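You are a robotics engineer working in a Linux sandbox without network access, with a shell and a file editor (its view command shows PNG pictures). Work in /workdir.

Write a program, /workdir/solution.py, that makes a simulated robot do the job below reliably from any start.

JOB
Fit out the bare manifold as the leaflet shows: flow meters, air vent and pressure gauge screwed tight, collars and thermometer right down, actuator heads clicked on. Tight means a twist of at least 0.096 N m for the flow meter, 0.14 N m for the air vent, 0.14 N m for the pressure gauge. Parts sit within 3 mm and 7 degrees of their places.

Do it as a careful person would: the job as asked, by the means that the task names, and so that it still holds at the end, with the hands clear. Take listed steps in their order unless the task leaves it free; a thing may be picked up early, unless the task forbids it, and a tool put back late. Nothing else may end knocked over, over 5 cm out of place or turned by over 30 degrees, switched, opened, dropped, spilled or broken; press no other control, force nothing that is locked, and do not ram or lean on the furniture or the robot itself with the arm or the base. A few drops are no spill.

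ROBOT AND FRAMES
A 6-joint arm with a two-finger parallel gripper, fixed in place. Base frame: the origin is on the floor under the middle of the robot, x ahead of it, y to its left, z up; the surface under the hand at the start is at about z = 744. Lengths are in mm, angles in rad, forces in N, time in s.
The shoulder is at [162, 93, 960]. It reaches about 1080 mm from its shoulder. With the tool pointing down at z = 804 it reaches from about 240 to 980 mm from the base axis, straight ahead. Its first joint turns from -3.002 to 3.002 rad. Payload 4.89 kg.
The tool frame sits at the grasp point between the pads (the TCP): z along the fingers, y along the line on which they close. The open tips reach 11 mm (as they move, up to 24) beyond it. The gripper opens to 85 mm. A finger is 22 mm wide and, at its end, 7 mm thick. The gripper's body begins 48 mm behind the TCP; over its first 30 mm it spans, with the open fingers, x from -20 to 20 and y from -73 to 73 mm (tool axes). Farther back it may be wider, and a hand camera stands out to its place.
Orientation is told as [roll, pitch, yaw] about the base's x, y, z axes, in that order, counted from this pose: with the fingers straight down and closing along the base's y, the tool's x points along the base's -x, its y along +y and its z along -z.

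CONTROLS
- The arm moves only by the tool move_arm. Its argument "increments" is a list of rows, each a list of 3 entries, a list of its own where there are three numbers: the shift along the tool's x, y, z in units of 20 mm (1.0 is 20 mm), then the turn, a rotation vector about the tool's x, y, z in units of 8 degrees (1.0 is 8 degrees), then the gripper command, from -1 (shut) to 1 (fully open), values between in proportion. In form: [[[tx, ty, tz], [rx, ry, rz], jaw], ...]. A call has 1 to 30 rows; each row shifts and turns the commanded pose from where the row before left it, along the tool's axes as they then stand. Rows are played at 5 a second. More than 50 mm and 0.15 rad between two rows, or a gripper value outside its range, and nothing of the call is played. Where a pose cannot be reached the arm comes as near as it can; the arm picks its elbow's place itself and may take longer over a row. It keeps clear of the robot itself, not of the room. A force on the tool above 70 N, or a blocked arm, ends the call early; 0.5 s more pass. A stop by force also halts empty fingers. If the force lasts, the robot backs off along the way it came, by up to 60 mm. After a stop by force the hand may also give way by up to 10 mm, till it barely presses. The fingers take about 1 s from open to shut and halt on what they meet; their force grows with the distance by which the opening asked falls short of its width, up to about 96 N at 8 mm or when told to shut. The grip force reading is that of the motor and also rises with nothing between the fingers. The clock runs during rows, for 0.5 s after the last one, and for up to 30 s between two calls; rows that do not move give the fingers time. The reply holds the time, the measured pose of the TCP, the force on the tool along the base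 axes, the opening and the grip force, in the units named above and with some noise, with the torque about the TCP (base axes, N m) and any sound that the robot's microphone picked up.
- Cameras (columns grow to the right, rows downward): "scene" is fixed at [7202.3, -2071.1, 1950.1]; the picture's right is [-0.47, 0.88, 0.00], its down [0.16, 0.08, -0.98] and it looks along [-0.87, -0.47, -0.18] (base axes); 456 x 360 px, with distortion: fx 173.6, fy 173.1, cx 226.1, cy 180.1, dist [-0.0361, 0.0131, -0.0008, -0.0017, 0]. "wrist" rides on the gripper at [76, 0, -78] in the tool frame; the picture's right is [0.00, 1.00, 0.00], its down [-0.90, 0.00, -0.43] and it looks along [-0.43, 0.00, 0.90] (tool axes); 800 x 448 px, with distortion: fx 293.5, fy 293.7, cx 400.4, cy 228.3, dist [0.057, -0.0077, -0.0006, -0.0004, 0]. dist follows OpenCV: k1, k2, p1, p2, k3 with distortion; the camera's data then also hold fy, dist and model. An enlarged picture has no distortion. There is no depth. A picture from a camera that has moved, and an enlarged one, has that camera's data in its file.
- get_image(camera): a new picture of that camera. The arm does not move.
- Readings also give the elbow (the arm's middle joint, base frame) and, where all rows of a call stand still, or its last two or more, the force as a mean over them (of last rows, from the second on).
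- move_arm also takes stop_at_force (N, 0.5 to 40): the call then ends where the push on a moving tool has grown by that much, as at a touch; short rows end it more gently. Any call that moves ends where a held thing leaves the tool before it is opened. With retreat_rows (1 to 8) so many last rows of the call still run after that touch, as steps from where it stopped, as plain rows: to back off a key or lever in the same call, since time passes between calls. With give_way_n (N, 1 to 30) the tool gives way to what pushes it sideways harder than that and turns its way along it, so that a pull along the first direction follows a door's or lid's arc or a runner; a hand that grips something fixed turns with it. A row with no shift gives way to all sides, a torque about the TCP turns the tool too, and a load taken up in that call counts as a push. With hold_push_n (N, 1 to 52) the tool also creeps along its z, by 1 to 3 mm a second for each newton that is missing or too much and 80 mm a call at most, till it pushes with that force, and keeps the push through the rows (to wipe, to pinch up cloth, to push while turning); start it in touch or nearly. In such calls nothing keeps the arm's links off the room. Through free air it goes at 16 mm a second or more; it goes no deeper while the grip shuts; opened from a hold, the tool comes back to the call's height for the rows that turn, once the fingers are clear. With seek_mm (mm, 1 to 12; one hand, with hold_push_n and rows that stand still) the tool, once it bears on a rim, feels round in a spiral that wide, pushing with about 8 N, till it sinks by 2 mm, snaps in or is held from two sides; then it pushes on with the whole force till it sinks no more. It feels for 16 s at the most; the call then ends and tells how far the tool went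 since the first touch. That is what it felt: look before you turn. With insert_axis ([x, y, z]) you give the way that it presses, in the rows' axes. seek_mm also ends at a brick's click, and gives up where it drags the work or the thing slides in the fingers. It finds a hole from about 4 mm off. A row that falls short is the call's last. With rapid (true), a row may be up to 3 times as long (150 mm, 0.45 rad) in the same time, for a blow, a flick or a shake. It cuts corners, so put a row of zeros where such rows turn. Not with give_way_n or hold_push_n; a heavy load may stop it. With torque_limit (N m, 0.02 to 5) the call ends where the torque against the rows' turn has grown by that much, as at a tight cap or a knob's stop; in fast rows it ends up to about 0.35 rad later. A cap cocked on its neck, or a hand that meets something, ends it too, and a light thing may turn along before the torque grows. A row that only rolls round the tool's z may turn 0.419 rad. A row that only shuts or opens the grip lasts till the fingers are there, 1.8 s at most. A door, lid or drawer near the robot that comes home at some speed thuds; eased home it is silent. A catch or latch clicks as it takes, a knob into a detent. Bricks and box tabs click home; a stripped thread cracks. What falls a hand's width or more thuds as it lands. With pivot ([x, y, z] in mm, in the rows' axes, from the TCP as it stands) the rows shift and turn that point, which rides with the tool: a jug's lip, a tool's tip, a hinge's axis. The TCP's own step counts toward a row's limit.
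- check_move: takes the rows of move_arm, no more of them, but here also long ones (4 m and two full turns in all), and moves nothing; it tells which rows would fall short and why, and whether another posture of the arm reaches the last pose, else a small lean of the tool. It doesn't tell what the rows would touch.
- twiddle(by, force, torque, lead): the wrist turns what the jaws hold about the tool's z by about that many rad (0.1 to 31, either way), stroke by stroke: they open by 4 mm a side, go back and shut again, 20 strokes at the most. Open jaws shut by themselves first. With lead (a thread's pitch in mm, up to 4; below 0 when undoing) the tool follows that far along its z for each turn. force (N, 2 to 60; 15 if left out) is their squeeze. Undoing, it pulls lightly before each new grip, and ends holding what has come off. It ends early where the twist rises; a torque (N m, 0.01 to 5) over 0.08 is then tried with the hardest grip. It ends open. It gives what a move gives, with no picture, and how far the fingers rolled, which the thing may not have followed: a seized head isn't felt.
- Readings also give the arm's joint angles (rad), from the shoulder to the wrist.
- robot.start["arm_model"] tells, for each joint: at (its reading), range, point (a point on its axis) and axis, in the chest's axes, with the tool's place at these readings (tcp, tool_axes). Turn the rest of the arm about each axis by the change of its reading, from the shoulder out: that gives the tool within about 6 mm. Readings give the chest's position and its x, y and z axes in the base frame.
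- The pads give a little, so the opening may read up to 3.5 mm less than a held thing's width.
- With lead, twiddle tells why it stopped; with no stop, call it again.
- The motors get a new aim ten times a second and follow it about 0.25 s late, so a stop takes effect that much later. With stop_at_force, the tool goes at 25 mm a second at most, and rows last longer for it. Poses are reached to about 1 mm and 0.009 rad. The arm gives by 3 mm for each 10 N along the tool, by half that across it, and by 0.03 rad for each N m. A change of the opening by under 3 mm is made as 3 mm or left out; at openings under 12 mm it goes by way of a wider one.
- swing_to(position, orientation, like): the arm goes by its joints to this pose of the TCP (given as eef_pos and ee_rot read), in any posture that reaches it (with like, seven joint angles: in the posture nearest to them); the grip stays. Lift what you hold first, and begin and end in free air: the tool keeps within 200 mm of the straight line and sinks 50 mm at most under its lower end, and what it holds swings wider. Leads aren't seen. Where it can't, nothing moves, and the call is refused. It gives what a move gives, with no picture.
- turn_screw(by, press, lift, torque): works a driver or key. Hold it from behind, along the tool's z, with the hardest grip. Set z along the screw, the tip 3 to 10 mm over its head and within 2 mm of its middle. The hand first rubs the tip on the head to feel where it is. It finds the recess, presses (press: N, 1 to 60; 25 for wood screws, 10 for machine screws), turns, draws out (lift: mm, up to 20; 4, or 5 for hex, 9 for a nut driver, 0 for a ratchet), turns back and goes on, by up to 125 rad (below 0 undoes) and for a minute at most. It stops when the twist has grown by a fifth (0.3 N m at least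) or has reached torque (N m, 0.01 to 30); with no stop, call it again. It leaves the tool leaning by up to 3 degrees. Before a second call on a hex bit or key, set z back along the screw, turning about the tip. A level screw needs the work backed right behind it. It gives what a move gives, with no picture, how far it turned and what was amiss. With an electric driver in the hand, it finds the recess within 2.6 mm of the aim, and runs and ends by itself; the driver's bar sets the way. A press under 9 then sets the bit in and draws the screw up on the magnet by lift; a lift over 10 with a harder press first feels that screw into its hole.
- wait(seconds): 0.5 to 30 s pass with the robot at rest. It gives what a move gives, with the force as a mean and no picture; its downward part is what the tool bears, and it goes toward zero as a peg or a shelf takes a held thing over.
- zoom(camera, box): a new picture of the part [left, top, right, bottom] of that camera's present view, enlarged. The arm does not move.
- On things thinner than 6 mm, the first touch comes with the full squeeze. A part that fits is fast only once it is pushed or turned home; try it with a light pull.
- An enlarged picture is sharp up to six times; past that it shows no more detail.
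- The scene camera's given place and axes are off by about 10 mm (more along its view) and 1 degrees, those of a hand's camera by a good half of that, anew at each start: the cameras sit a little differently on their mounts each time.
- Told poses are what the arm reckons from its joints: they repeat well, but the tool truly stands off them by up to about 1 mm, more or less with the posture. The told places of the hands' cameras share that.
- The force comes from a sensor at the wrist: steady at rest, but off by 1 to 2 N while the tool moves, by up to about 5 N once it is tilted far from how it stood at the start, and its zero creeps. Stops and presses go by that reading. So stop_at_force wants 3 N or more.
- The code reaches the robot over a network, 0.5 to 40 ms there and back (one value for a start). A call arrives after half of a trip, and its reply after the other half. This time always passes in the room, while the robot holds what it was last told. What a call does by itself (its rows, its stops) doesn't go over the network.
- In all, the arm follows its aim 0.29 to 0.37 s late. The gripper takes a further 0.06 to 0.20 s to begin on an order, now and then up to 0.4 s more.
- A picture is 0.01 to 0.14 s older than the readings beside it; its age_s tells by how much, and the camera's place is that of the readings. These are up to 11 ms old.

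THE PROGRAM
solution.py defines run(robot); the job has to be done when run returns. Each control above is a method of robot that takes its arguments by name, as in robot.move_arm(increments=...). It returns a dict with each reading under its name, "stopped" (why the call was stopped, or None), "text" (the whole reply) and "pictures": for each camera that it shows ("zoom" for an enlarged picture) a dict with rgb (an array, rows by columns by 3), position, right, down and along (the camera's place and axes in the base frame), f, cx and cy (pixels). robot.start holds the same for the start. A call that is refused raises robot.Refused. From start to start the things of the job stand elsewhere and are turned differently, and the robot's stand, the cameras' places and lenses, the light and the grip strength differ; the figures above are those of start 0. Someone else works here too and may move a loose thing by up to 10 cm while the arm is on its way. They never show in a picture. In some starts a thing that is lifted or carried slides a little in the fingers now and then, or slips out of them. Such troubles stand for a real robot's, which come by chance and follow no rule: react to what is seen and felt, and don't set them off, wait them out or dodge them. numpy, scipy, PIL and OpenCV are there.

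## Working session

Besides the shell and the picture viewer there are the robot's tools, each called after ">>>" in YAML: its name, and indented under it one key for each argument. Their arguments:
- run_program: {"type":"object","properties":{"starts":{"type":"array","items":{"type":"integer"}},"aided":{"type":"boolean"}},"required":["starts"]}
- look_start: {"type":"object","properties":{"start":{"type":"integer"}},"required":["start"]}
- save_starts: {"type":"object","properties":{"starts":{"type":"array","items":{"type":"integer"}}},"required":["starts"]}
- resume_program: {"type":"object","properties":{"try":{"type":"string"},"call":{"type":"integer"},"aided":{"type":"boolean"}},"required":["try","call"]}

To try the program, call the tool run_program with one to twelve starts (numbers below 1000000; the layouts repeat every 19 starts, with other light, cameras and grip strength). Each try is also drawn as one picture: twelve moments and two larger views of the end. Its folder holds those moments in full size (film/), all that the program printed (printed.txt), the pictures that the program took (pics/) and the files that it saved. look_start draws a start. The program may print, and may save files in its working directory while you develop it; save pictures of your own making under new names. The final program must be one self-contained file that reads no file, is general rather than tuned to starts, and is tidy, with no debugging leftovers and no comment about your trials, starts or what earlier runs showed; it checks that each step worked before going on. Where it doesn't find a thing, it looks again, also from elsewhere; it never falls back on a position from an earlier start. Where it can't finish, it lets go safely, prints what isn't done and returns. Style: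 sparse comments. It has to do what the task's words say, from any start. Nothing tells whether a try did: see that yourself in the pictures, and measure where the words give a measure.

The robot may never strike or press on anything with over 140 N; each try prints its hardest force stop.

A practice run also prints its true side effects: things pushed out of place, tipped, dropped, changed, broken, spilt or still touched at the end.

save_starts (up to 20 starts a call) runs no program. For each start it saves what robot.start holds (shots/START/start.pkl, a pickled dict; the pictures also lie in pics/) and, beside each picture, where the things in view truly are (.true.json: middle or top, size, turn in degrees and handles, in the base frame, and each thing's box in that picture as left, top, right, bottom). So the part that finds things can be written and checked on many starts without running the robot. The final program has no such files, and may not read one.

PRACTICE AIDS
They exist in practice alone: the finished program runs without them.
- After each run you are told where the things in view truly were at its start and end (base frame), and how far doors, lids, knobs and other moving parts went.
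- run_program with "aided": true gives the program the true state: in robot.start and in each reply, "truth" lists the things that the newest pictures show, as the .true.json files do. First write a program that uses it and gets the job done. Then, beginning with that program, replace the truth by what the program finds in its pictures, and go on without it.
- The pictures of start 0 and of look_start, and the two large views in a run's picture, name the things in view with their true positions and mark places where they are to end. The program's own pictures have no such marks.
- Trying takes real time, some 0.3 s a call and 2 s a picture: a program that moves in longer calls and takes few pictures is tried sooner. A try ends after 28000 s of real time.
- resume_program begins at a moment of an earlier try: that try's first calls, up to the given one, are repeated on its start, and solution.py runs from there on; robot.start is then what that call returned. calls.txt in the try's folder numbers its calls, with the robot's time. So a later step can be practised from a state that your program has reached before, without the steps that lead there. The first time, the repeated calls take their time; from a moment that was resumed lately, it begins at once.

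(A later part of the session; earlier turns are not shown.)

View /tmp/m0.png

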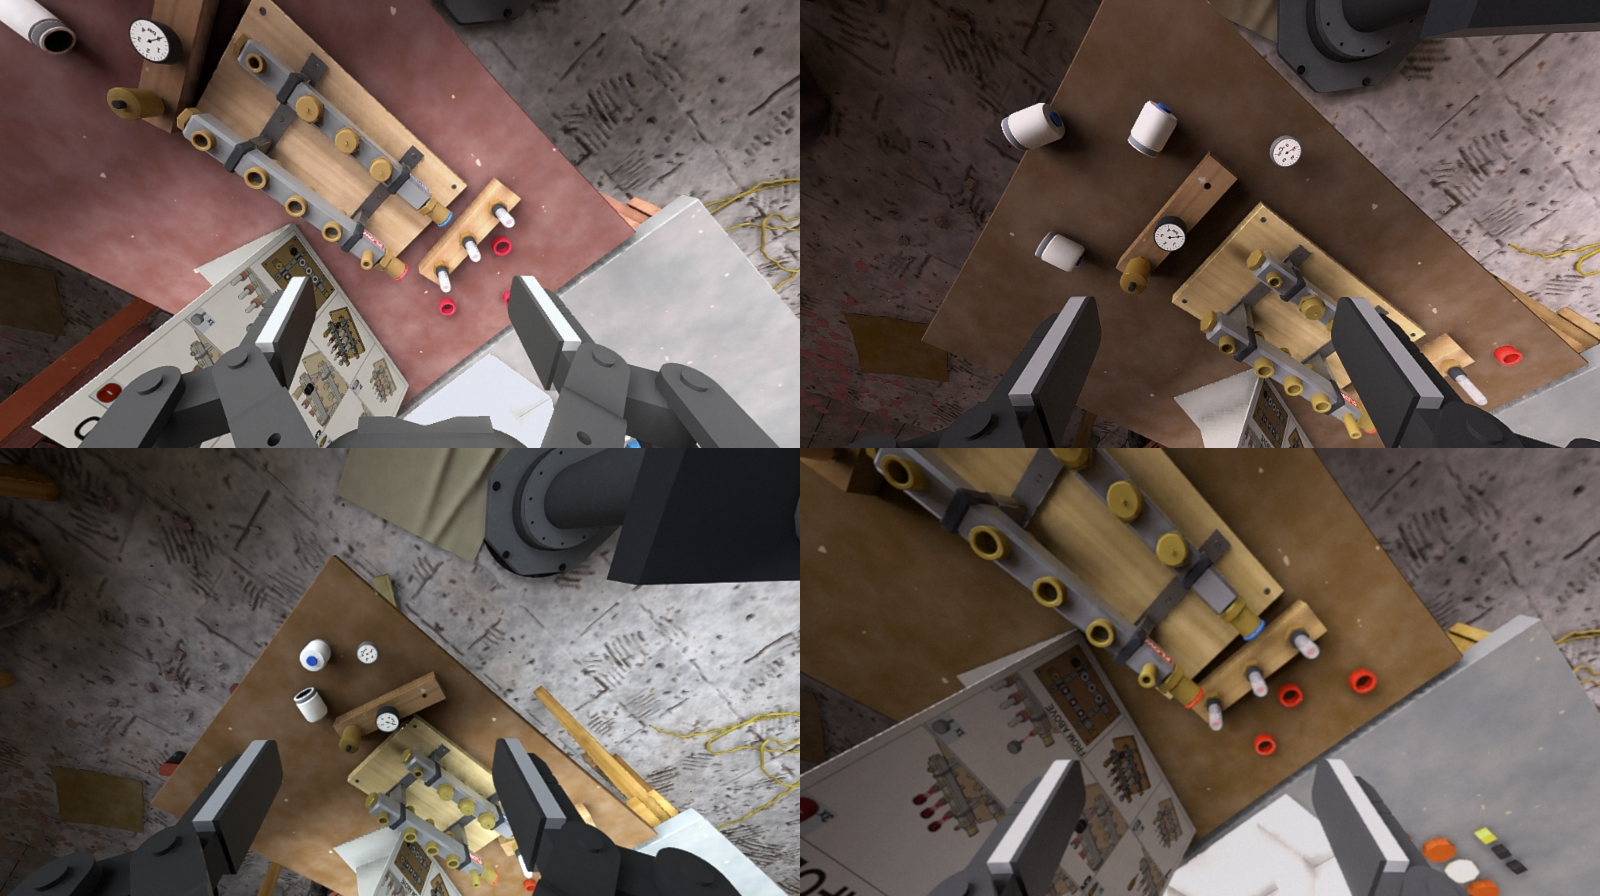

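View /tmp/m1.png

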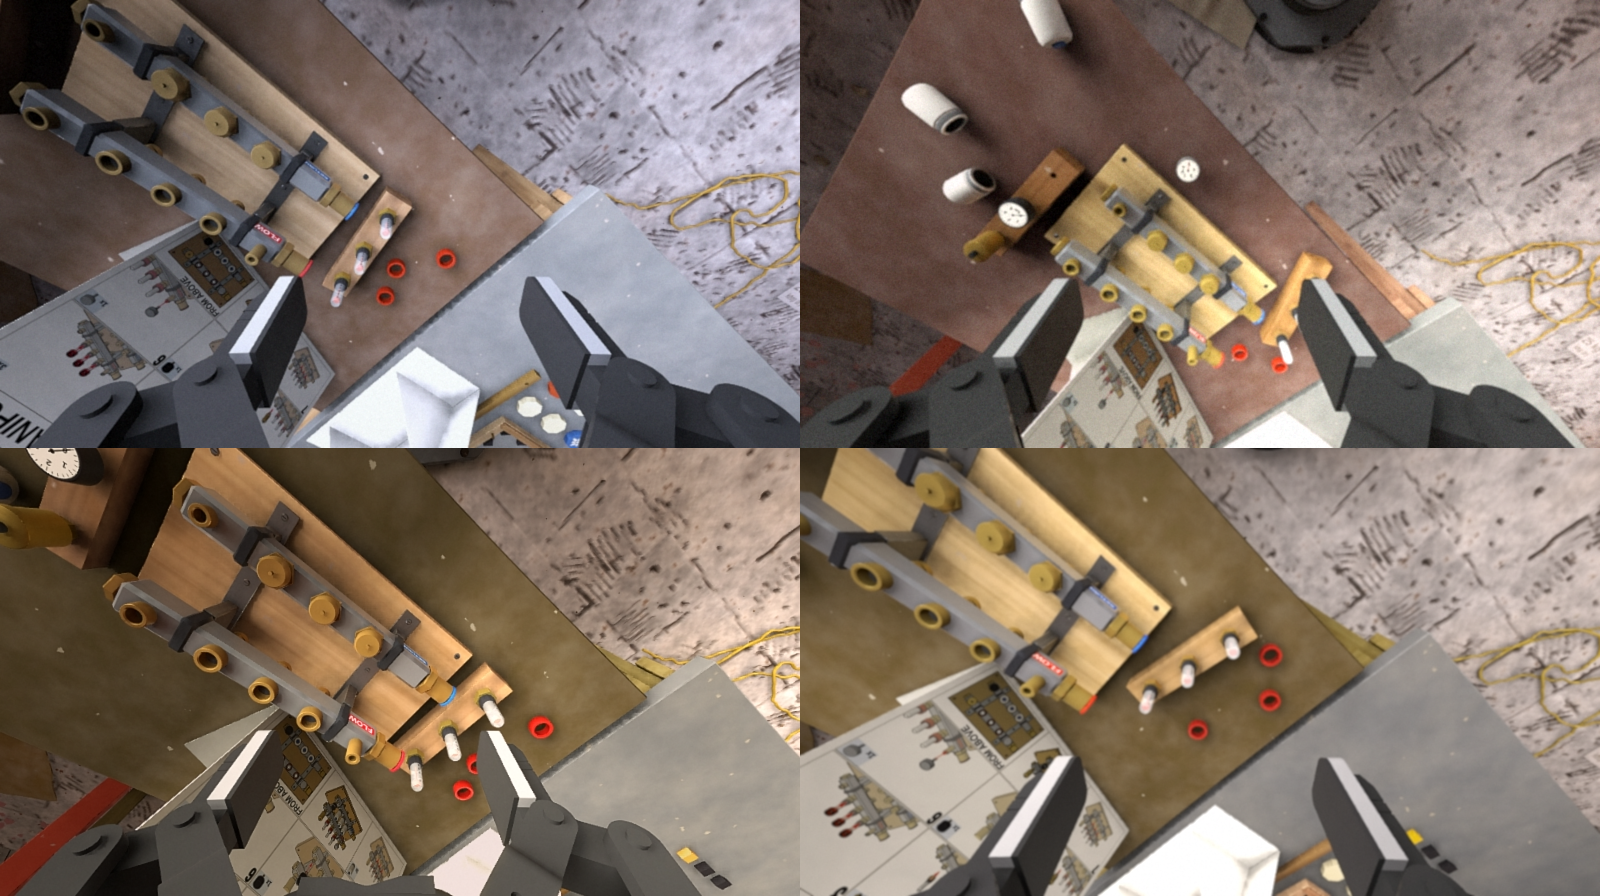

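```bash
cd /workdir && python3 -c "
import cv2,numpy as np,pickle
ims=[cv2.resize(cv2.imread(f'/workdir/shots/{s}/pics/000_scene.png'),(456,360)) for s in [3,5,6,7,8,9,10,11,12,13,15,17]]
cv2.imwrite(f'/tmp/s.png',np.vstack([np.hstack(ims[i:i+4]) for i in (0,4,8)]))
np.set_printoptions(precision=3,suppress=True)
for s in range(19):
    d=pickle.load(open(f'shots/{s}/start.pkl','rb'))
    w=d['pictures']['wrist']
    print(s,w['position']-np.array(d['eef_pos']),w['along'],w['right'],w['f'],w['cx'],w['cy'],w['dist'],d['pictures']['scene']['rgb'].shape,d['pictures']['scene']['f'])
"
```

```text
0 [-77.   -0.7  78.6] [ 0.432  0.001 -0.902] [-0.     1.     0.001] 293.5 400.4 228.3 [ 0.057 -0.008 -0.001 -0.     0.   ] (360, 456, 3) 173.6
1 [-78.1  -0.6  80.9] [ 0.432 -0.001 -0.902] [ 0.     1.    -0.001] 293.5 400.4 228.3 [ 0.057 -0.008 -0.001 -0.     0.   ] (360, 456, 3) 172.9
2 [-78.   -0.8  80.7] [ 0.429 -0.004 -0.903] [ 0.003  1.    -0.003] 293.5 400.4 228.3 [ 0.057 -0.008 -0.001 -0.     0.   ] (360, 456, 3) 171.6
3 [-77.9  -0.9  81. ] [ 0.43  -0.003 -0.903] [ 0.001  1.    -0.003] 293.5 400.4 228.3 [ 0.057 -0.008 -0.001 -0.     0.   ] (360, 456, 3) 224.4
4 [-77.8  -0.8  80.7] [ 0.43   0.001 -0.903] [-0.002  1.     0.   ] 293.5 400.4 228.3 [ 0.057 -0.008 -0.001 -0.     0.   ] (360, 456, 3) 173.4
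5 [-78.   -1.   80.5] [ 0.432  0.001 -0.902] [-0.001  1.     0.   ] 293.5 400.4 228.3 [ 0.057 -0.008 -0.001 -0.     0.   ] (360, 456, 3) 221.7
6 [-77.8  -0.7  80.7] [ 0.431  0.001 -0.902] [0.002 1.    0.001] 293.5 400.4 228.3 [ 0.057 -0.008 -0.001 -0.     0.   ] (360, 456, 3) 159.2
7 [-77.9  -0.7  81.1] [ 0.43   0.    -0.903] [-0.001  1.    -0.   ] 293.5 400.4 228.3 [ 0.057 -0.008 -0.001 -0.     0.   ] (360, 456, 3) 159.2
8 [-77.8  -0.9  80.5] [ 0.431 -0.    -0.902] [-0.002  1.    -0.001] 293.5 400.4 228.3 [ 0.057 -0.008 -0.001 -0.     0.   ] (360, 456, 3) 198.7
9 [-77.8  -0.6  80.4] [ 0.429  0.001 -0.903] [-0.     1.     0.001] 293.5 400.4 228.3 [ 0.057 -0.008 -0.001 -0.     0.   ] (360, 456, 3) 225.5
10 [-77.8  -0.5  80.8] [ 0.43  -0.002 -0.903] [-0.001  1.    -0.003] 293.5 400.4 228.3 [ 0.057 -0.008 -0.001 -0.     0.   ] (360, 456, 3) 165.1
11 [-78.   -0.8  80.6] [ 0.43   0.001 -0.903] [-0.001  1.     0.   ] 293.5 400.4 228.3 [ 0.057 -0.008 -0.001 -0.     0.   ] (360, 456, 3) 166.1
12 [-77.6  -0.9  80.6] [ 0.429  0.001 -0.903] [-0.001  1.     0.001] 293.5 400.4 228.3 [ 0.057 -0.008 -0.001 -0.     0.   ] (360, 456, 3) 194.2
13 [-77.7  -1.   80.7] [ 0.43   0.001 -0.903] [0.    1.    0.001] 293.5 400.4 228.3 [ 0.057 -0.008 -0.001 -0.     0.   ] (360, 456, 3) 186.7
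14 [-77.8  -0.9  80.7] [ 0.431 -0.001 -0.902] [ 0.001  1.    -0.001] 293.5 400.4 228.3 [ 0.057 -0.008 -0.001 -0.     0.   ] (360, 456, 3) 174.6
15 [-77.9  -0.6  80.6] [ 0.43   0.001 -0.902] [-0.     1.     0.001] 293.5 400.4 228.3 [ 0.057 -0.008 -0.001 -0.     0.   ] (360, 456, 3) 197.7
16 [-78.   -0.6  80.9] [ 0.432 -0.    -0.902] [ 0.  1. -0.] 293.5 400.4 228.3 [ 0.057 -0.008 -0.001 -0.     0.   ] (360, 456, 3) 179.6
17 [-77.9  -1.   80.6] [ 0.43   0.002 -0.903] [-0.002  1.     0.001] 293.5 400.4 228.3 [ 0.057 -0.008 -0.001 -0.     0.   ] (360, 456, 3) 172.0
18 [-77.9  -0.9  80.7] [ 0.431  0.001 -0.902] [-0.001  1.     0.001] 293.5 400.4 228.3 [ 0.057 -0.008 -0.001 -0.     0.   ] (360, 456, 3) 169.7
```

View /tmp/s.png

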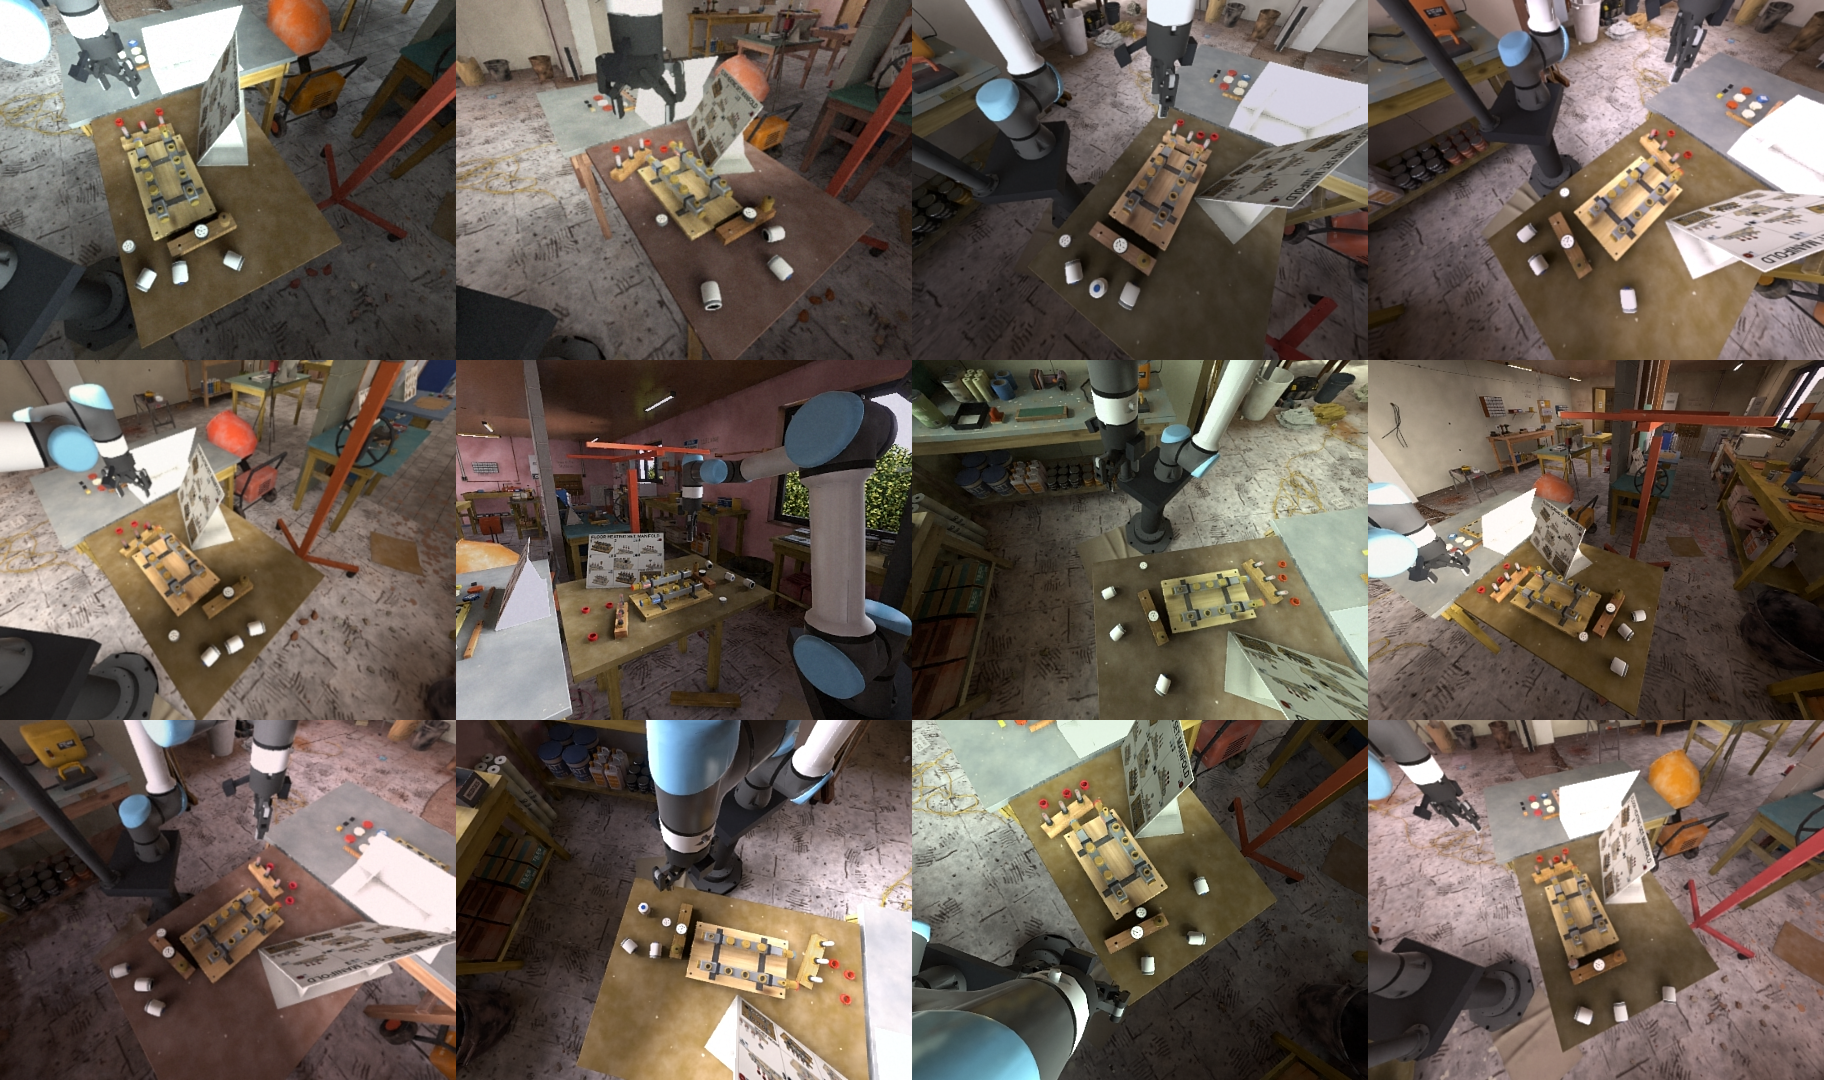

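View /tmp/m3.png

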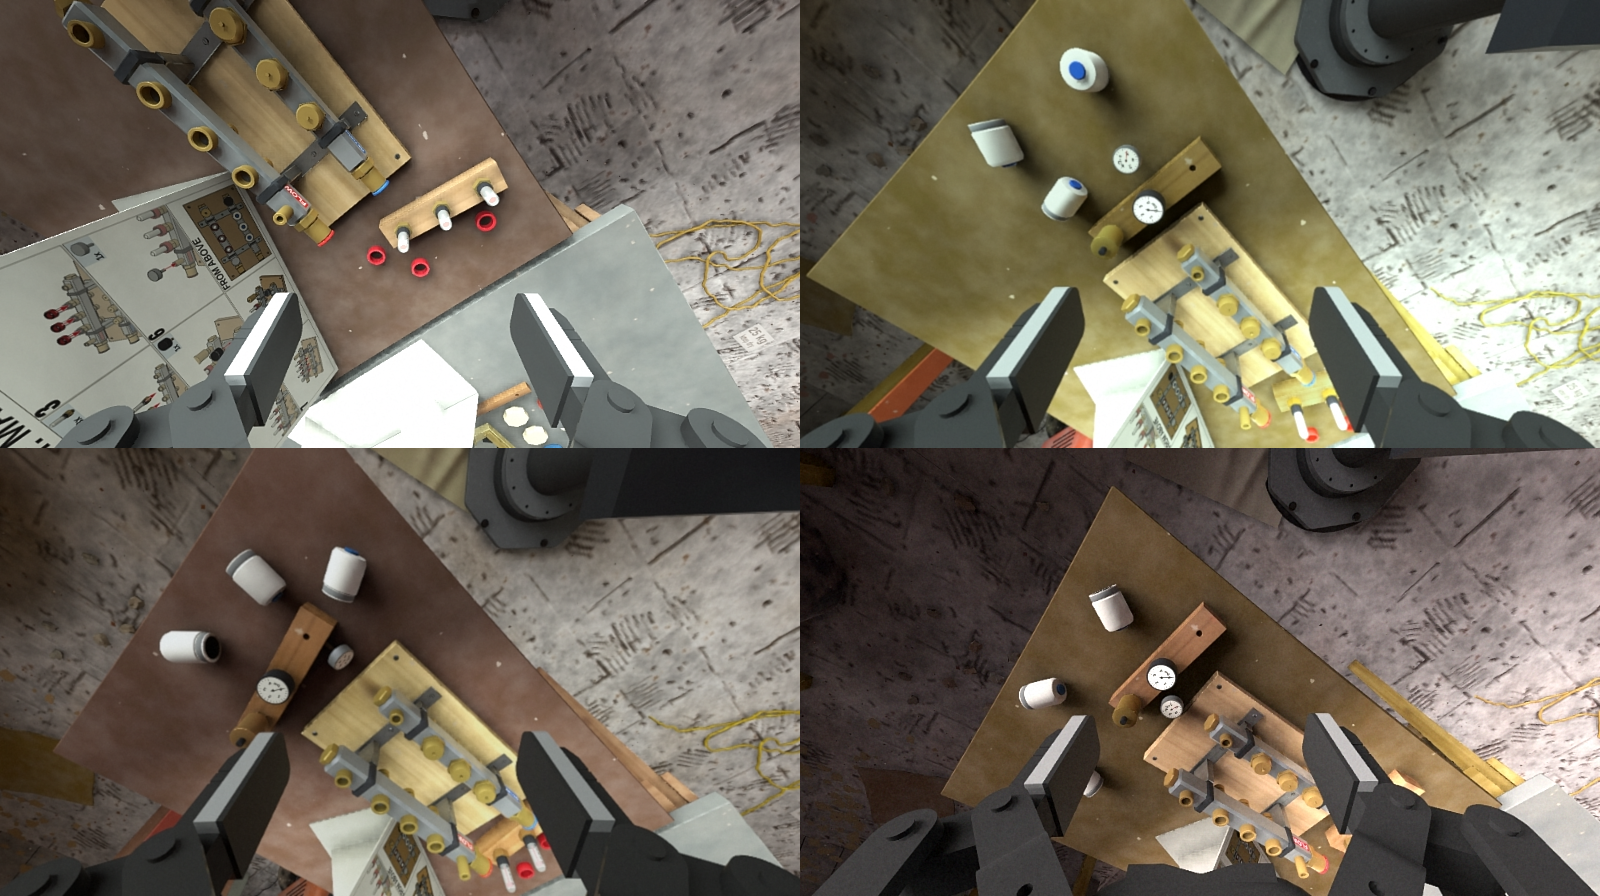

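```bash
mkdir -p /workdir/dev && cd /workdir && cat > dev/base.py <<'EOF'
import numpy as np, cv2, pickle, json
from scipy.spatial.transform import Rotation as Rot
np.set_printoptions(precision=3, suppress=True, linewidth=200)
R0 = np.diag([-1., 1., -1.])
def rot_of(r): return Rot.from_euler('xyz', r['ee_rot']).as_matrix() @ R0
def rpy_of(R): return Rot.from_matrix(R @ R0).as_euler('xyz').tolist()
def down(yaw, tilt=0.):
    return Rot.from_euler('z', yaw).as_matrix() @ Rot.from_euler('y', -tilt).as_matrix() @ R0
CAMP = np.array([78., -0.7, -80.7])
class Arm:
    def __init__(s, robot):
        s.r = robot; s.last = robot.start; s.jaw = 1.
    @property
    def p(s): return np.array(s.last['eef_pos'])
    @property
    def R(s): return rot_of(s.last)
    def rows(s, p, R, step=40., turn=0.13):
        p0, Ra = s.p, s.R
        w = Rot.from_matrix(Ra.T @ R).as_rotvec()
        n = max(1, int(np.ceil(max(np.linalg.norm(p - p0) / step, np.linalg.norm(w) / turn))))
        out = []
        for i in range(n):
            Ri = Ra @ Rot.from_rotvec(w * i / n).as_matrix()
            out.append([(Ri.T @ (p - p0) / n / 20).tolist(), (w / n / np.radians(8)).tolist(), s.jaw])
        return out
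    def go(s, p, R=None, step=40., **kw):
        R = s.R if R is None else R
        rows = s.rows(np.array(p, float), R, step)
        for i in range(0, len(rows), 30):
            s.last = s.r.move_arm(increments=rows[i:i + 30], **kw)
            if s.last['stopped']:
                print('stopped', s.last['stopped']); break
        return s.last
    def cam_to(s, c, R):
        return s.go(np.array(c) - R @ CAMP, R)
def proj(pic, P):
    d = np.array(P) - pic['position']
    z = d @ pic['along']
    return pic['cx'] + pic['f'] * (d @ pic['right']) / z, pic['cy'] + pic['f'] * (d @ pic['down']) / z, z
EOF
cat dev/base.py > solution.py; cat >> solution.py <<'EOF'
def run(robot):
    a = Arm(robot)
    L = np.array([864., -384, 872])
    yaw = np.radians(-158 + 90)
    u = np.array([np.cos(yaw), np.sin(yaw), 0])
    r = a.go(a.p + [-100, 60, 60])
    print(r['text']); print(list(r.keys()), list(r['pictures'].keys()))
    r = a.cam_to(L - 330 * u + [0, 0, 170], down(yaw, np.radians(32)))
    print(r['text'])
    r = robot.get_image(camera='wrist')
    print(r['text']); print(r.get('truth'))
    x, y, z = proj(r['pictures']['wrist'], L)
    r = robot.zoom(camera='wrist', box=[int(x - 200), max(0,int(y - 130)), int(x + 200), int(y + 130)])
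    print(r['text'], {k: (v if k != 'rgb' else v.shape) for k, v in r['pictures']['zoom'].items()})
    for dx in (-120, 0, 120):
        for dy in (-55, 55):
            r = robot.zoom(camera='wrist', box=[int(x + dx - 70), max(0,int(y + dy - 65)), int(x + dx + 70), int(y + dy + 65)])
            print(r['text'], {k: (v if k != 'rgb' else v.shape) for k, v in r['pictures']['zoom'].items()})
    r = a.cam_to([500, -260, 1200], down(np.radians(-45), np.radians(-25)))
    r = robot.get_image(camera='wrist')
    print(r.get('truth'))
    r = robot.zoom(camera='wrist', box=[200, 100, 600, 324])
EOF
```

```text
(no output)
```

>>> run_program:
  starts: [3]
  aided: true

```text
start 3: the program ran to its end; ended at 7 s after 13 calls; force stops 0; side effects: none; picture: runs/003_start3/film.png
truly, at the start (base frame, mm): locking collar middle [705.0, 34.0, 742.0], turned -172.0 degrees; locking collar middle [729.0, -69.0, 742.0], turned -120.0 degrees; locking collar middle [822.0, -98.0, 742.0], turned -131.0 degrees; dial thermometer middle [267.0, -317.0, 755.0], turned 38.0 degrees; flow meter middle [627.0, -82.0, 794.0], turned -137.0 degrees; actuator head middle [206.0, -410.0, 756.0], turned -97.0 degrees; flow meter middle [676.0, -134.0, 794.0], turned -137.0 degrees; actuator head middle [255.0, -495.0, 756.0], turned 119.0 degrees; flow meter middle [724.0, -185.0, 794.0], turned -137.0 degrees; actuator head middle [347.0, -626.0, 756.0], turned -9.0 degrees; air vent middle [441.0, -561.0, 793.0], turned -132.0 degrees; pressure gauge middle [384.0, -509.0, 777.0], turned -132.0 degrees; flow meter block middle [676.0, -134.0, 751.0], turned -47.0 degrees; leaflet middle [864.0, -384.0, 872.0], turned -158.0 degrees
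truly, at the end (base frame, mm): locking collar middle [705.0, 34.0, 742.0], turned -172.0 degrees; locking collar middle [729.0, -69.0, 742.0], turned -120.0 degrees; locking collar middle [822.0, -98.0, 742.0], turned -131.0 degrees; dial thermometer middle [267.0, -317.0, 755.0], turned 38.0 degrees; flow meter middle [627.0, -82.0, 794.0], turned -137.0 degrees; actuator head middle [206.0, -410.0, 756.0], turned -97.0 degrees; flow meter middle [676.0, -134.0, 794.0], turned -137.0 degrees; actuator head middle [255.0, -495.0, 756.0], turned 119.0 degrees; flow meter middle [724.0, -185.0, 794.0], turned -137.0 degrees; actuator head middle [347.0, -626.0, 756.0], turned -9.0 degrees; air vent middle [441.0, -561.0, 793.0], turned -132.0 degrees; pressure gauge middle [384.0, -509.0, 777.0], turned -132.0 degrees; flow meter block middle [676.0, -134.0, 751.0], turned -47.0 degrees; gauge block middle [384.0, -509.0, 751.0], turned -42.0 degrees; leaflet middle [864.0, -384.0, 872.0], turned -158.0 degrees
 317.5, 'age_s': 0.054, 'rgb': (448, 800, 3)}
3.50 times; it has an f, cx and cy of its own {'position': array([ 739.6,  -77.8, 1041.3]), 'right': array([ 0.927,  0.376, -0.004]), 'down': array([ 0.205, -0.496,  0.844]), 'along': array([ 0.315, -0.783, -0.537]), 'f': 1025.8, 'cx': -13.5, 'cy': -60.8, 'age_s': 0.041, 'rgb': (448, 800, 3)}
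[{'name': 'locking collar', 'centre': [705.0, 34.0, 742.0], 'size': [32.0, 32.0, 15.0], 'yaw': -172.0, 'tilt': 0, 'foot_top_z': [735.0, 750.0]}, {'name': 'locking collar', 'centre': [729.0, -69.0, 742.0], 'size': [32.0, 32.0, 15.0], 'yaw': -120.0, 'tilt': 0, 'foot_top_z': [735.0, 750.0]}, {'name': 'locking collar', 'centre': [822.0, -98.0, 742.0], 'size': [32.0, 32.0, 15.0], 'yaw': -131.0, 'tilt': 0, 'foot_top_z': [735.0, 750.0]}, {'name': 'dial thermometer', 'centre': [267.0, -317.0, 755.0], 'size': [36.0, 36.0, 40.0], 'yaw': 38.0, 'tilt': 0, 'foot_top_z': [735.0, 775.0]}, {'name': 'flow meter', 'centre': [627.0, -82.0, 794.0], 'size': [30.0, 26.0, 76.0], 'yaw': -137.0, 'tilt': 0, 'foot_top_z': [756.0, 832.0]}, {'name': 'actuator head', 'centre': [206.0, -410.0, 756.0], 'size': [43.0, 43.0, 58.0], 'yaw': -97.0, 'tilt': 90, 'foot_top_z': [735.0, 778.0]}, {'name': 'flow meter', 'centre': [676.0, -134.0, 794.0], 'size': [30.0, 26.0, 76.0], 'yaw': -137.0, 'tilt': 0, 'foot_top_z': [756.0, 832.0]}, {'name': 'actuator head', 'centre': [255.0, -495.0, 756.0], 'size': [43.0, 43.0, 58.0], 'yaw': 119.0, 'tilt': 90, 'foot_top_z': [735.0, 778.0]}, {'name': 'flow meter', 'centre': [724.0, -185.0, 794.0], 'size': [30.0, 26.0, 76.0], 'yaw': -137.0, 'tilt': 0, 'foot_top_z': [756.0, 832.0]}, {'name': 'actuator head', 'centre': [347.0, -626.0, 756.0], 'size': [43.0, 43.0, 58.0], 'yaw': -9.0, 'tilt': 90, 'foot_top_z': [735.0, 778.0]}, {'name': 'air vent', 'centre': [441.0, -561.0, 793.0], 'size': [36.0, 36.0, 74.0], 'yaw': -132.0, 'tilt': 0, 'foot_top_z': [756.0, 830.0]}, {'name': 'pressure gauge', 'centre': [384.0, -509.0, 777.0], 'size': [44.0, 44.0, 43.0], 'yaw': -132.0, 'tilt': 0, 'foot_top_z': [756.0, 799.0]}, {'name': 'flow meter block', 'centre': [676.0, -134.0, 751.0], 'size': [208.0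, 47.0, 31.0], 'yaw': -47.0, 'tilt': 0, 'foot_top_z': [735.0, 766.0]}, {'name': 'gauge block', 'centre': [384.0, -509.0, 751.0], 'size': [219.0, 47.0, 31.0], 'yaw': -42.0, 'tilt': 0, 'foot_top_z': [735.0, 766.0]}, {'name': 'leaflet', 'centre': [864.0, -384.0, 872.0], 'size': [432.0, 198.0, 273.0], 'yaw': -158.0, 'tilt': 0, 'foot_top_z': [735.0, 1008.0]}]
```

```bash
cd /workdir && ls -R runs/003_start3; cat runs/003_start3/calls.txt | cut -c1-300; cut -c1-400 runs/003_start3/printed.txt
```

```text
runs/003_start3:
calls.txt
film
film.png
pics
printed.txt
solution.py

runs/003_start3/film:
00_0s.png
01_0s.png
02_0s.png
03_7s.png
04_7s.png
05_7s.png
06_7s.png
07_7s.png
08_7s.png
09_7s.png
10_7s.png
11_7s.png

runs/003_start3/pics:
000_scene.json
000_scene.png
000_wrist.json
000_wrist.png
003_wrist.json
003_wrist.png
004_zoom.json
004_zoom.png
005_zoom.json
005_zoom.png
006_zoom.json
006_zoom.png
007_zoom.json
007_zoom.png
008_zoom.json
008_zoom.png
009_zoom.json
009_zoom.png
010_zoom.json
010_zoom.png
013_wrist.json
013_wrist.png
014_zoom.json
014_zoom.png
1 1.5 s move_arm
2 4.1 s move_arm
3 4.2 s get_image
4 4.2 s zoom
5 4.2 s zoom
6 4.2 s zoom
7 4.3 s zoom
8 4.3 s zoom
9 4.3 s zoom
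10 4.4 s zoom
11 6.8 s move_arm
12 6.8 s get_image
13 6.9 s zoom
clock: 1.5
eef_pos: [493.1, -146.6, 1123.8]
ee_rot: [-0.002, -0.003, 0.0]
contact_force: [-0.6, 0.2, 0.3]
torque: [-0.01, -0.1, 0.01]
finger_gap: 85.2
grasp_force: 0.1
joint angles: [-0.625, -0.131, 0.0, 1.742, 1.614, 1.571, -0.625]
elbow: [18.9, 38.0, 1381.0]
joints allow a turn about the tool's z of: [3.665, -2.443]
chest position: [-0.2, -0.1, 960.0]
chest axes: [[1.0, 0.0, 0.0], [0.0, 1.0, 0.0], [0.0, 0.0, 1.0]]
['stopped', 'text', 'clock', 'eef_pos', 'ee_rot', 'contact_force', 'torque', 'finger_gap', 'grasp_force', 'joint angles', 'elbow', "joints allow a turn about the tool's z of", 'chest position', 'chest axes', 'truth', 'pictures'] []
clock: 4.1
eef_pos: [781.7, -177.9, 1014.2]
ee_rot: [-0.003, -0.557, -1.185]
contact_force: [0.3, -0.3, -0.3]
torque: [-0.04, 0.02, -0.02]
finger_gap: 85.2
grasp_force: 0.0
joint angles: [-0.288, 0.508, 0.0, 1.449, 2.325, 1.998, 0.817]
elbow: [260.1, -52.0, 1330.9]
joints allow a turn about the tool's z of: [2.094, -3.84]
chest position: [-0.1, -0.1, 960.0]
chest axes: [[1.0, 0.0, 0.0], [0.0, 1.0, 0.0], [0.0, 0.0, 1.0]]
taken
[{'name': 'locking collar', 'centre': [705.0, 34.0, 742.0], 'size': [32.0, 32.0, 15.0], 'yaw': -172.0, 'tilt': 0, 'foot_top_z': [735.0, 750.0]}, {'name': 'locking collar', 'centre': [729.0, -69.0, 742.0], 'size': [32.0, 32.0, 15.0], 'yaw': -120.0, 'tilt': 0, 'foot_top_z': [735.0, 750.0]}, {'name': 'locking collar', 'centre': [822.0, -98.0, 742.0], 'size': [32.0, 32.0, 15.0], 'yaw': -131.0, 'tilt':
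1.74 times; it has an f, cx and cy of its own {'position': array([ 740.1,  -77.7, 1041.1]), 'right': array([ 0.927,  0.375, -0.005]), 'down': array([ 0.205, -0.497,  0.843]), 'along': array([ 0.314, -0.783, -0.537]), 'f': 512.1, 'cx': 398.6, 'cy': 176.9, 'age_s': 0.028, 'rgb': (448, 800, 3)}
3.47 times; it has an f, cx and cy of its own {'position': array([ 740. ,  -77.8, 1041.1]), 'right': array([ 0.927,  0.375, -0.005]), 'down': array([ 0.205, -0.497,  0.843]), 'along': array([ 0.314, -0.783, -0.537]), 'f': 1018.2, 'cx': 806.2, 'cy': 317.5, 'age_s': 0.024, 'rgb': (448, 800, 3)}
3.50 times; it has an f, cx and cy of its own {'position': array([ 740. ,  -77.8, 1041.1]), 'right': array([ 0.927,  0.375, -0.004]), 'down': array([ 0.205, -0.496,  0.844]), 'along': array([ 0.315, -0.783, -0.537]), 'f': 1025.8, 'cx': 808.5, 'cy': -60.8, 'age_s': 0.031, 'rgb': (448, 800, 3)}
3.46 times; it has an f, cx and cy of its own {'position': array([ 739.9,  -77.8, 1041.2]), 'right': array([ 0.927,  0.376, -0.004]), 'down': array([ 0.205, -0.496,  0.844]), 'along': array([ 0.315, -0.783, -0.537]), 'f': 1016.3, 'cx': 397.7, 'cy': 317.4, 'age_s': 0.027, 'rgb': (448, 800, 3)}
3.50 times; it has an f, cx and cy of its own {'position': array([ 739.9,  -77.8, 1041.2]), 'right': array([ 0.927,  0.376, -0.004]), 'down': array([ 0.205, -0.496,  0.844]), 'along': array([ 0.315, -0.783, -0.537]), 'f': 1026.4, 'cx': 397.8, 'cy': -61.7, 'age_s': 0.024, 'rgb': (448, 800, 3)}
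3.47 times; it has an f, cx and cy of its own {'position': array([ 739.6,  -77.8, 1041.3]), 'right': array([ 0.927,  0.376, -0.004]), 'down': array([ 0.205, -0.496,  0.844]), 'along': array([ 0.315, -0.783, -0.537]), 'f': 1018.2, 'cx': -10.8, 'cy': 317.5, 'age_s': 0.054, 'rgb': (448, 800, 3)}
3.50 times; it has an f, cx and cy of its own {'position': array([ 739.6,  -77.8, 1041.3]), 'right': array([ 0.927,  0.376, -0.004]), 'down': array([ 0.205, -0.496,  0.844]), 'along': array([ 0.315, -0.783, -0.537]), 'f': 1025.8, 'cx': -13.5, 'cy': -60.8, 'age_s': 0.041, 'rgb': (448, 800, 3)}
[{'name': 'locking collar', 'centre': [705.0, 34.0, 742.0], 'size': [32.0, 32.0, 15.0], 'yaw': -172.0, 'tilt': 0, 'foot_top_z': [735.0, 750.0]}, {'name': 'locking collar', 'centre': [729.0, -69.0, 742.0], 'size': [32.0, 32.0, 15.0], 'yaw': -120.0, 'tilt': 0, 'foot_top_z': [735.0, 750.0]}, {'name': 'locking collar', 'centre': [822.0, -98.0, 742.0], 'size': [32.0, 32.0, 15.0], 'yaw': -131.0, 'tilt':
```

View /workdir/runs/003_start3/film.png

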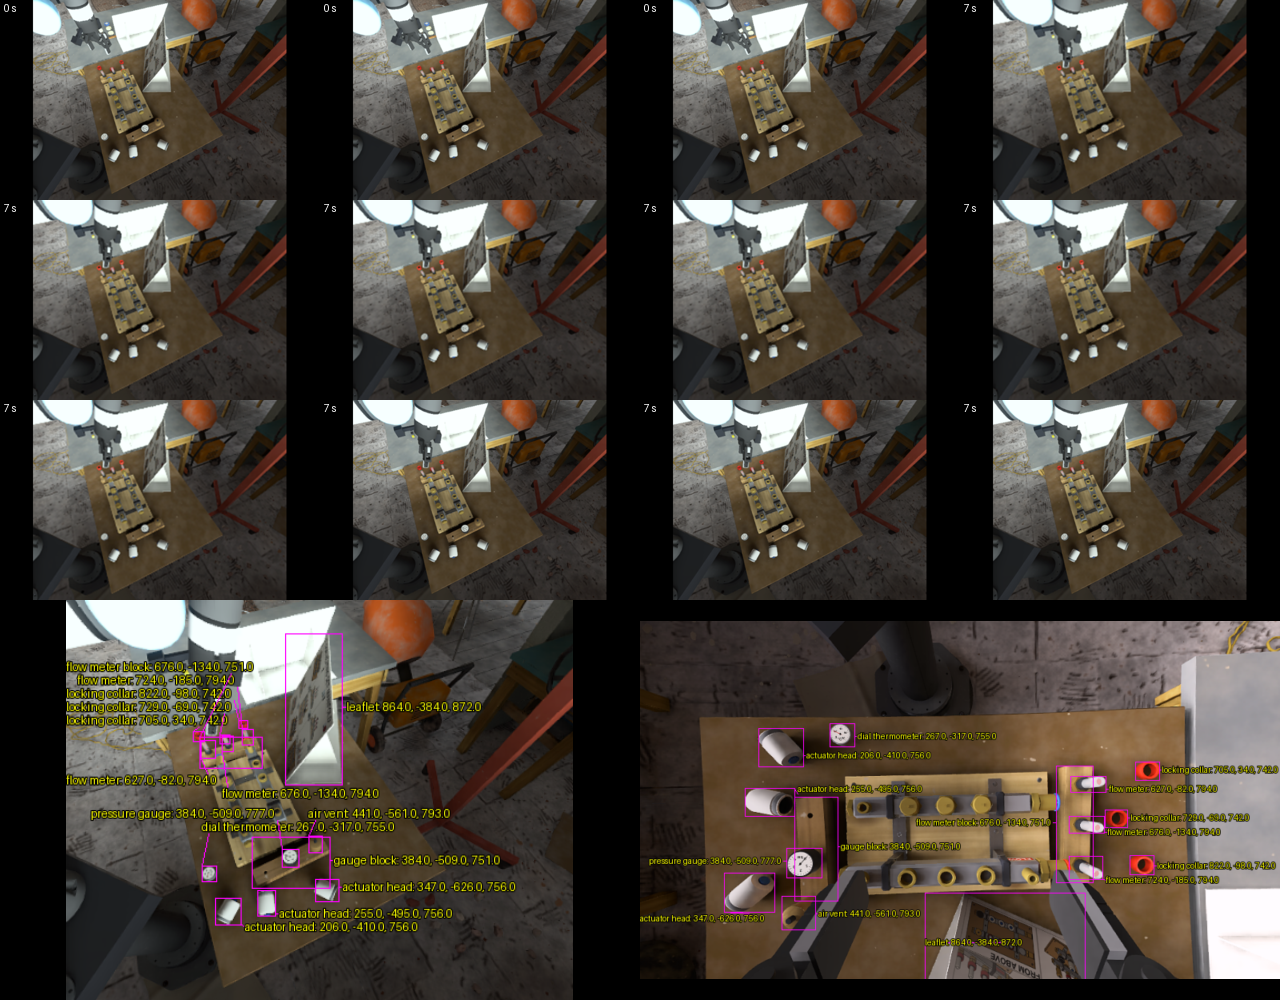

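```bash
cd /workdir && python3 -c "
import cv2,numpy as np
ims=[cv2.imread(f'runs/003_start3/pics/{n}.png')[::-1,::-1] for n in ['003_wrist','004_zoom']]
ims+=[cv2.imread(f'runs/003_start3/pics/{n}.png') for n in ['013_wrist','014_zoom']]
cv2.imwrite(f'/tmp/a.png',np.vstack([np.hstack(ims[:2]),np.hstack(ims[2:])]))
"
```

```text
(no output)
```

View /tmp/a.png

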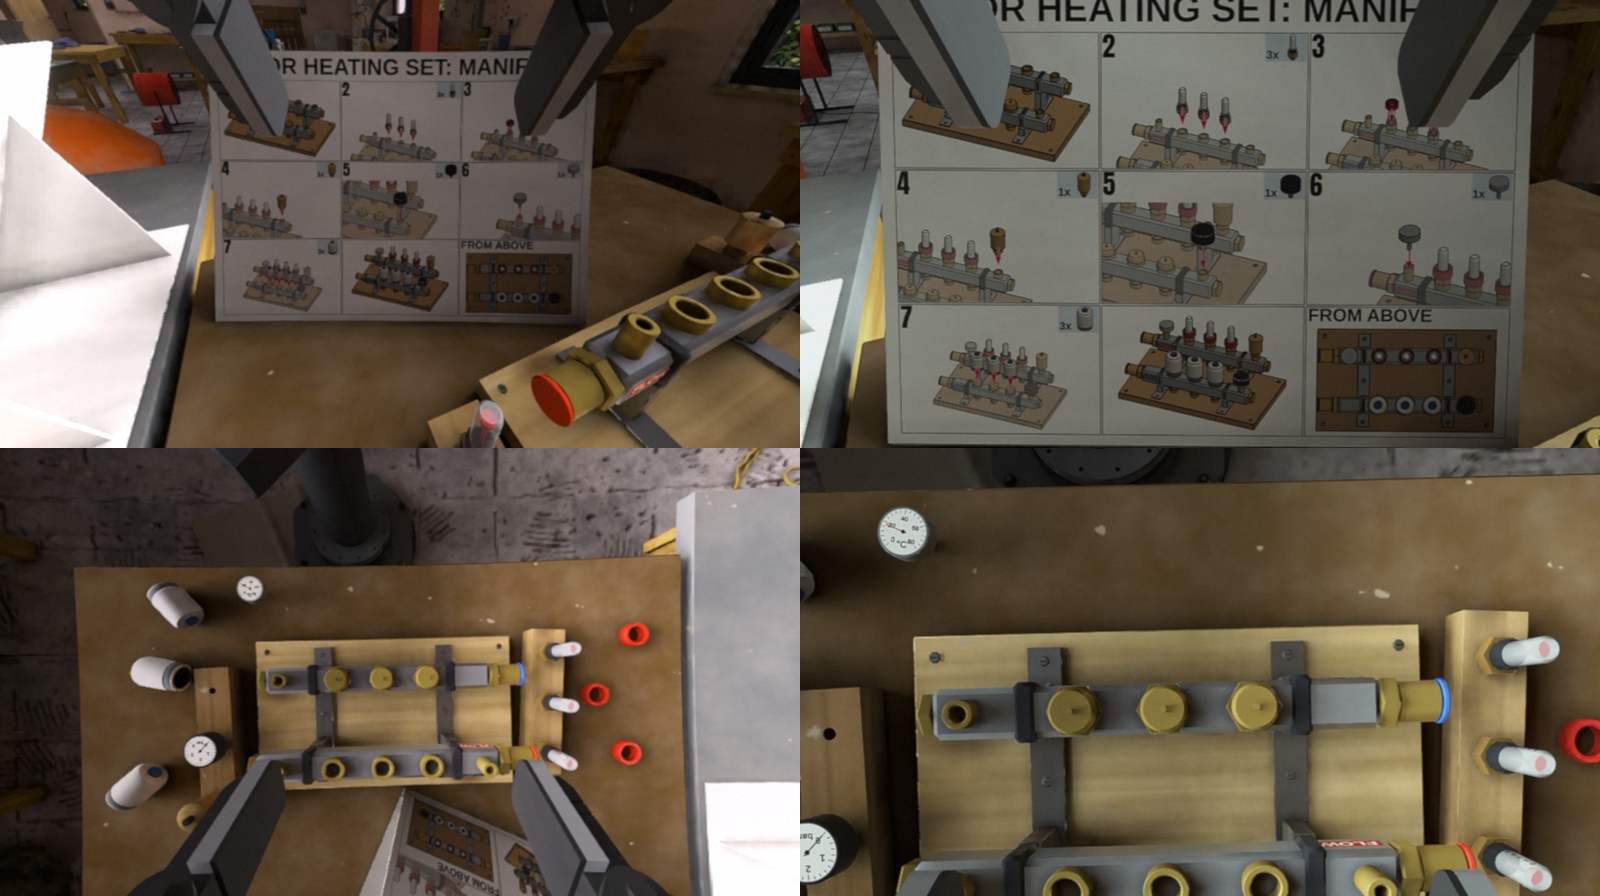

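```bash
cd /workdir && python3 -c "
import cv2,numpy as np
ims=[np.clip(cv2.imread(f'runs/003_start3/pics/{n:03d}_zoom.png')[::-1,::-1,:][:,100:700]*1.8,0,255) for n in [10,8,6,9,7,5]]
cv2.imwrite(f'/tmp/a.png',np.vstack([np.hstack(ims[:3]),np.hstack(ims[3:])]))
"
```

```text
[ WARN:0@0.135] global loadsave.cpp:1063 imwrite_ Unsupported depth image for selected encoder is fallbacked to CV_8U.
```

View /tmp/a.png

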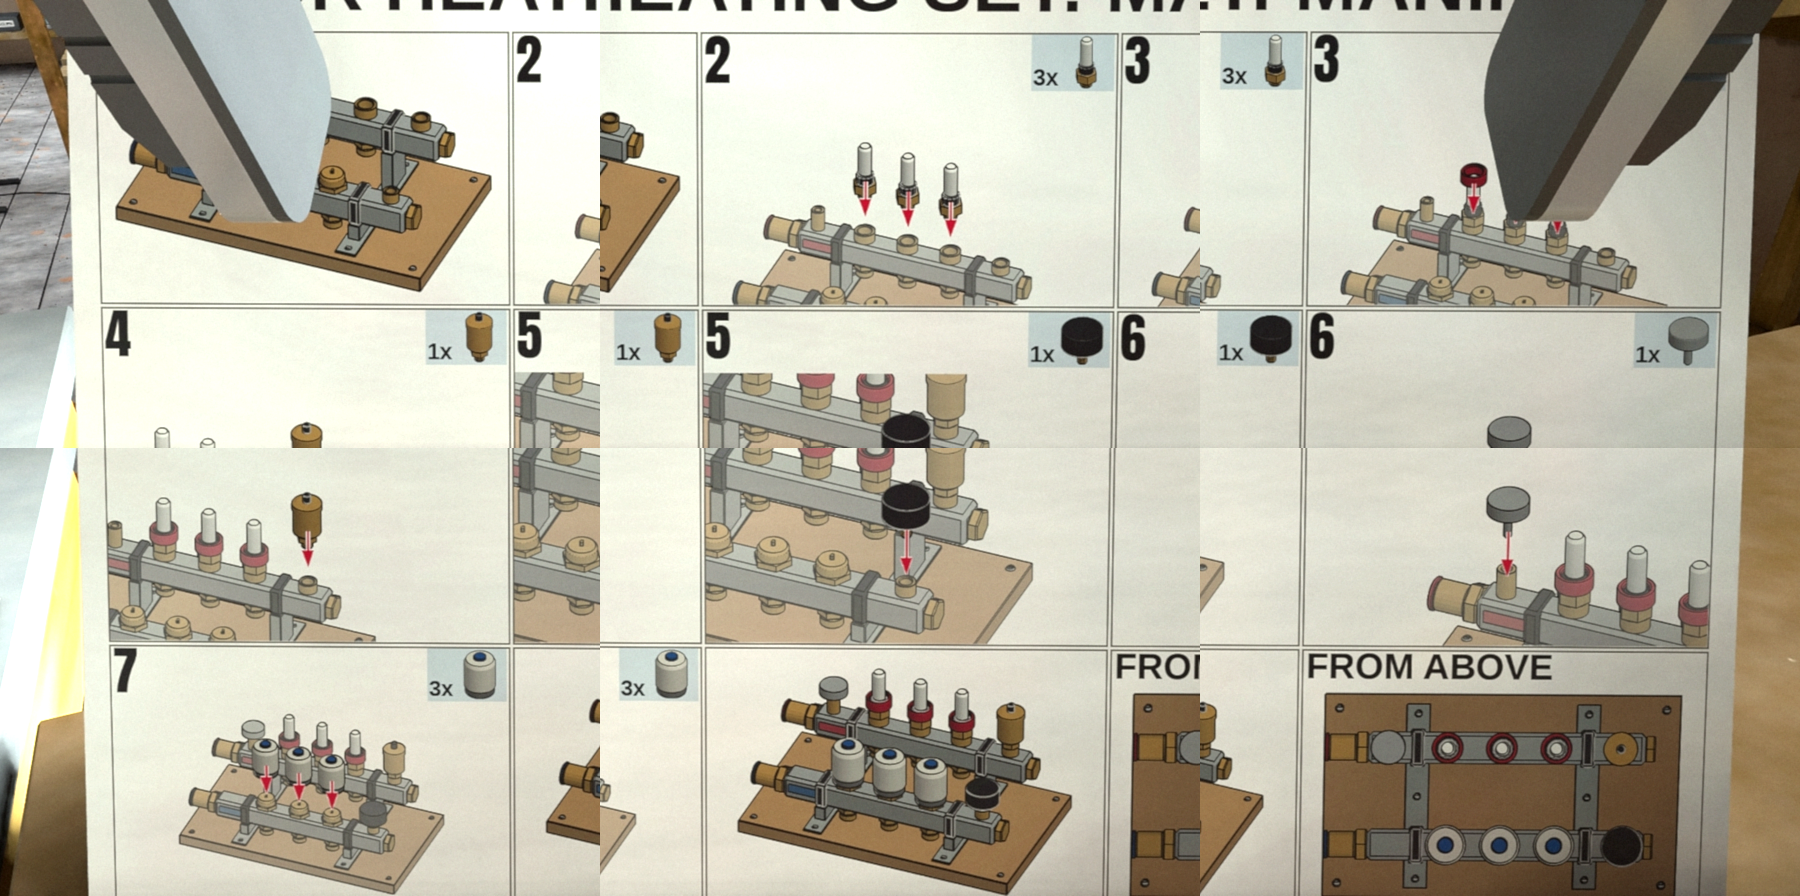

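```bash
cd /workdir && python3 -c "
import cv2,numpy as np
ims=[]
for s in list(range(19))+[18]:
    im=cv2.imread(f'/workdir/shots/{s}/pics/000_wrist.png')[248:,160:640]
    im=(255*(im/255.)**0.6).astype(np.uint8).copy()
    cv2.putText(im,str(s),(220,30),0,1,(0,0,255),2)
    ims.append(im)
cv2.imwrite(f'/tmp/a.png',np.vstack([np.hstack(ims[i:i+4]) for i in range(0,20,4)]))
"; pip list 2>/dev/null | head -50; which gcc g++ cc
```

```text
which: no gcc in (/usr/local/sbin:/usr/local/bin:/usr/sbin:/usr/bin:/sbin:/bin)
which: no g++ in (/usr/local/sbin:/usr/local/bin:/usr/sbin:/usr/bin:/sbin:/bin)
which: no cc in (/usr/local/sbin:/usr/local/bin:/usr/sbin:/usr/bin:/sbin:/bin)
```

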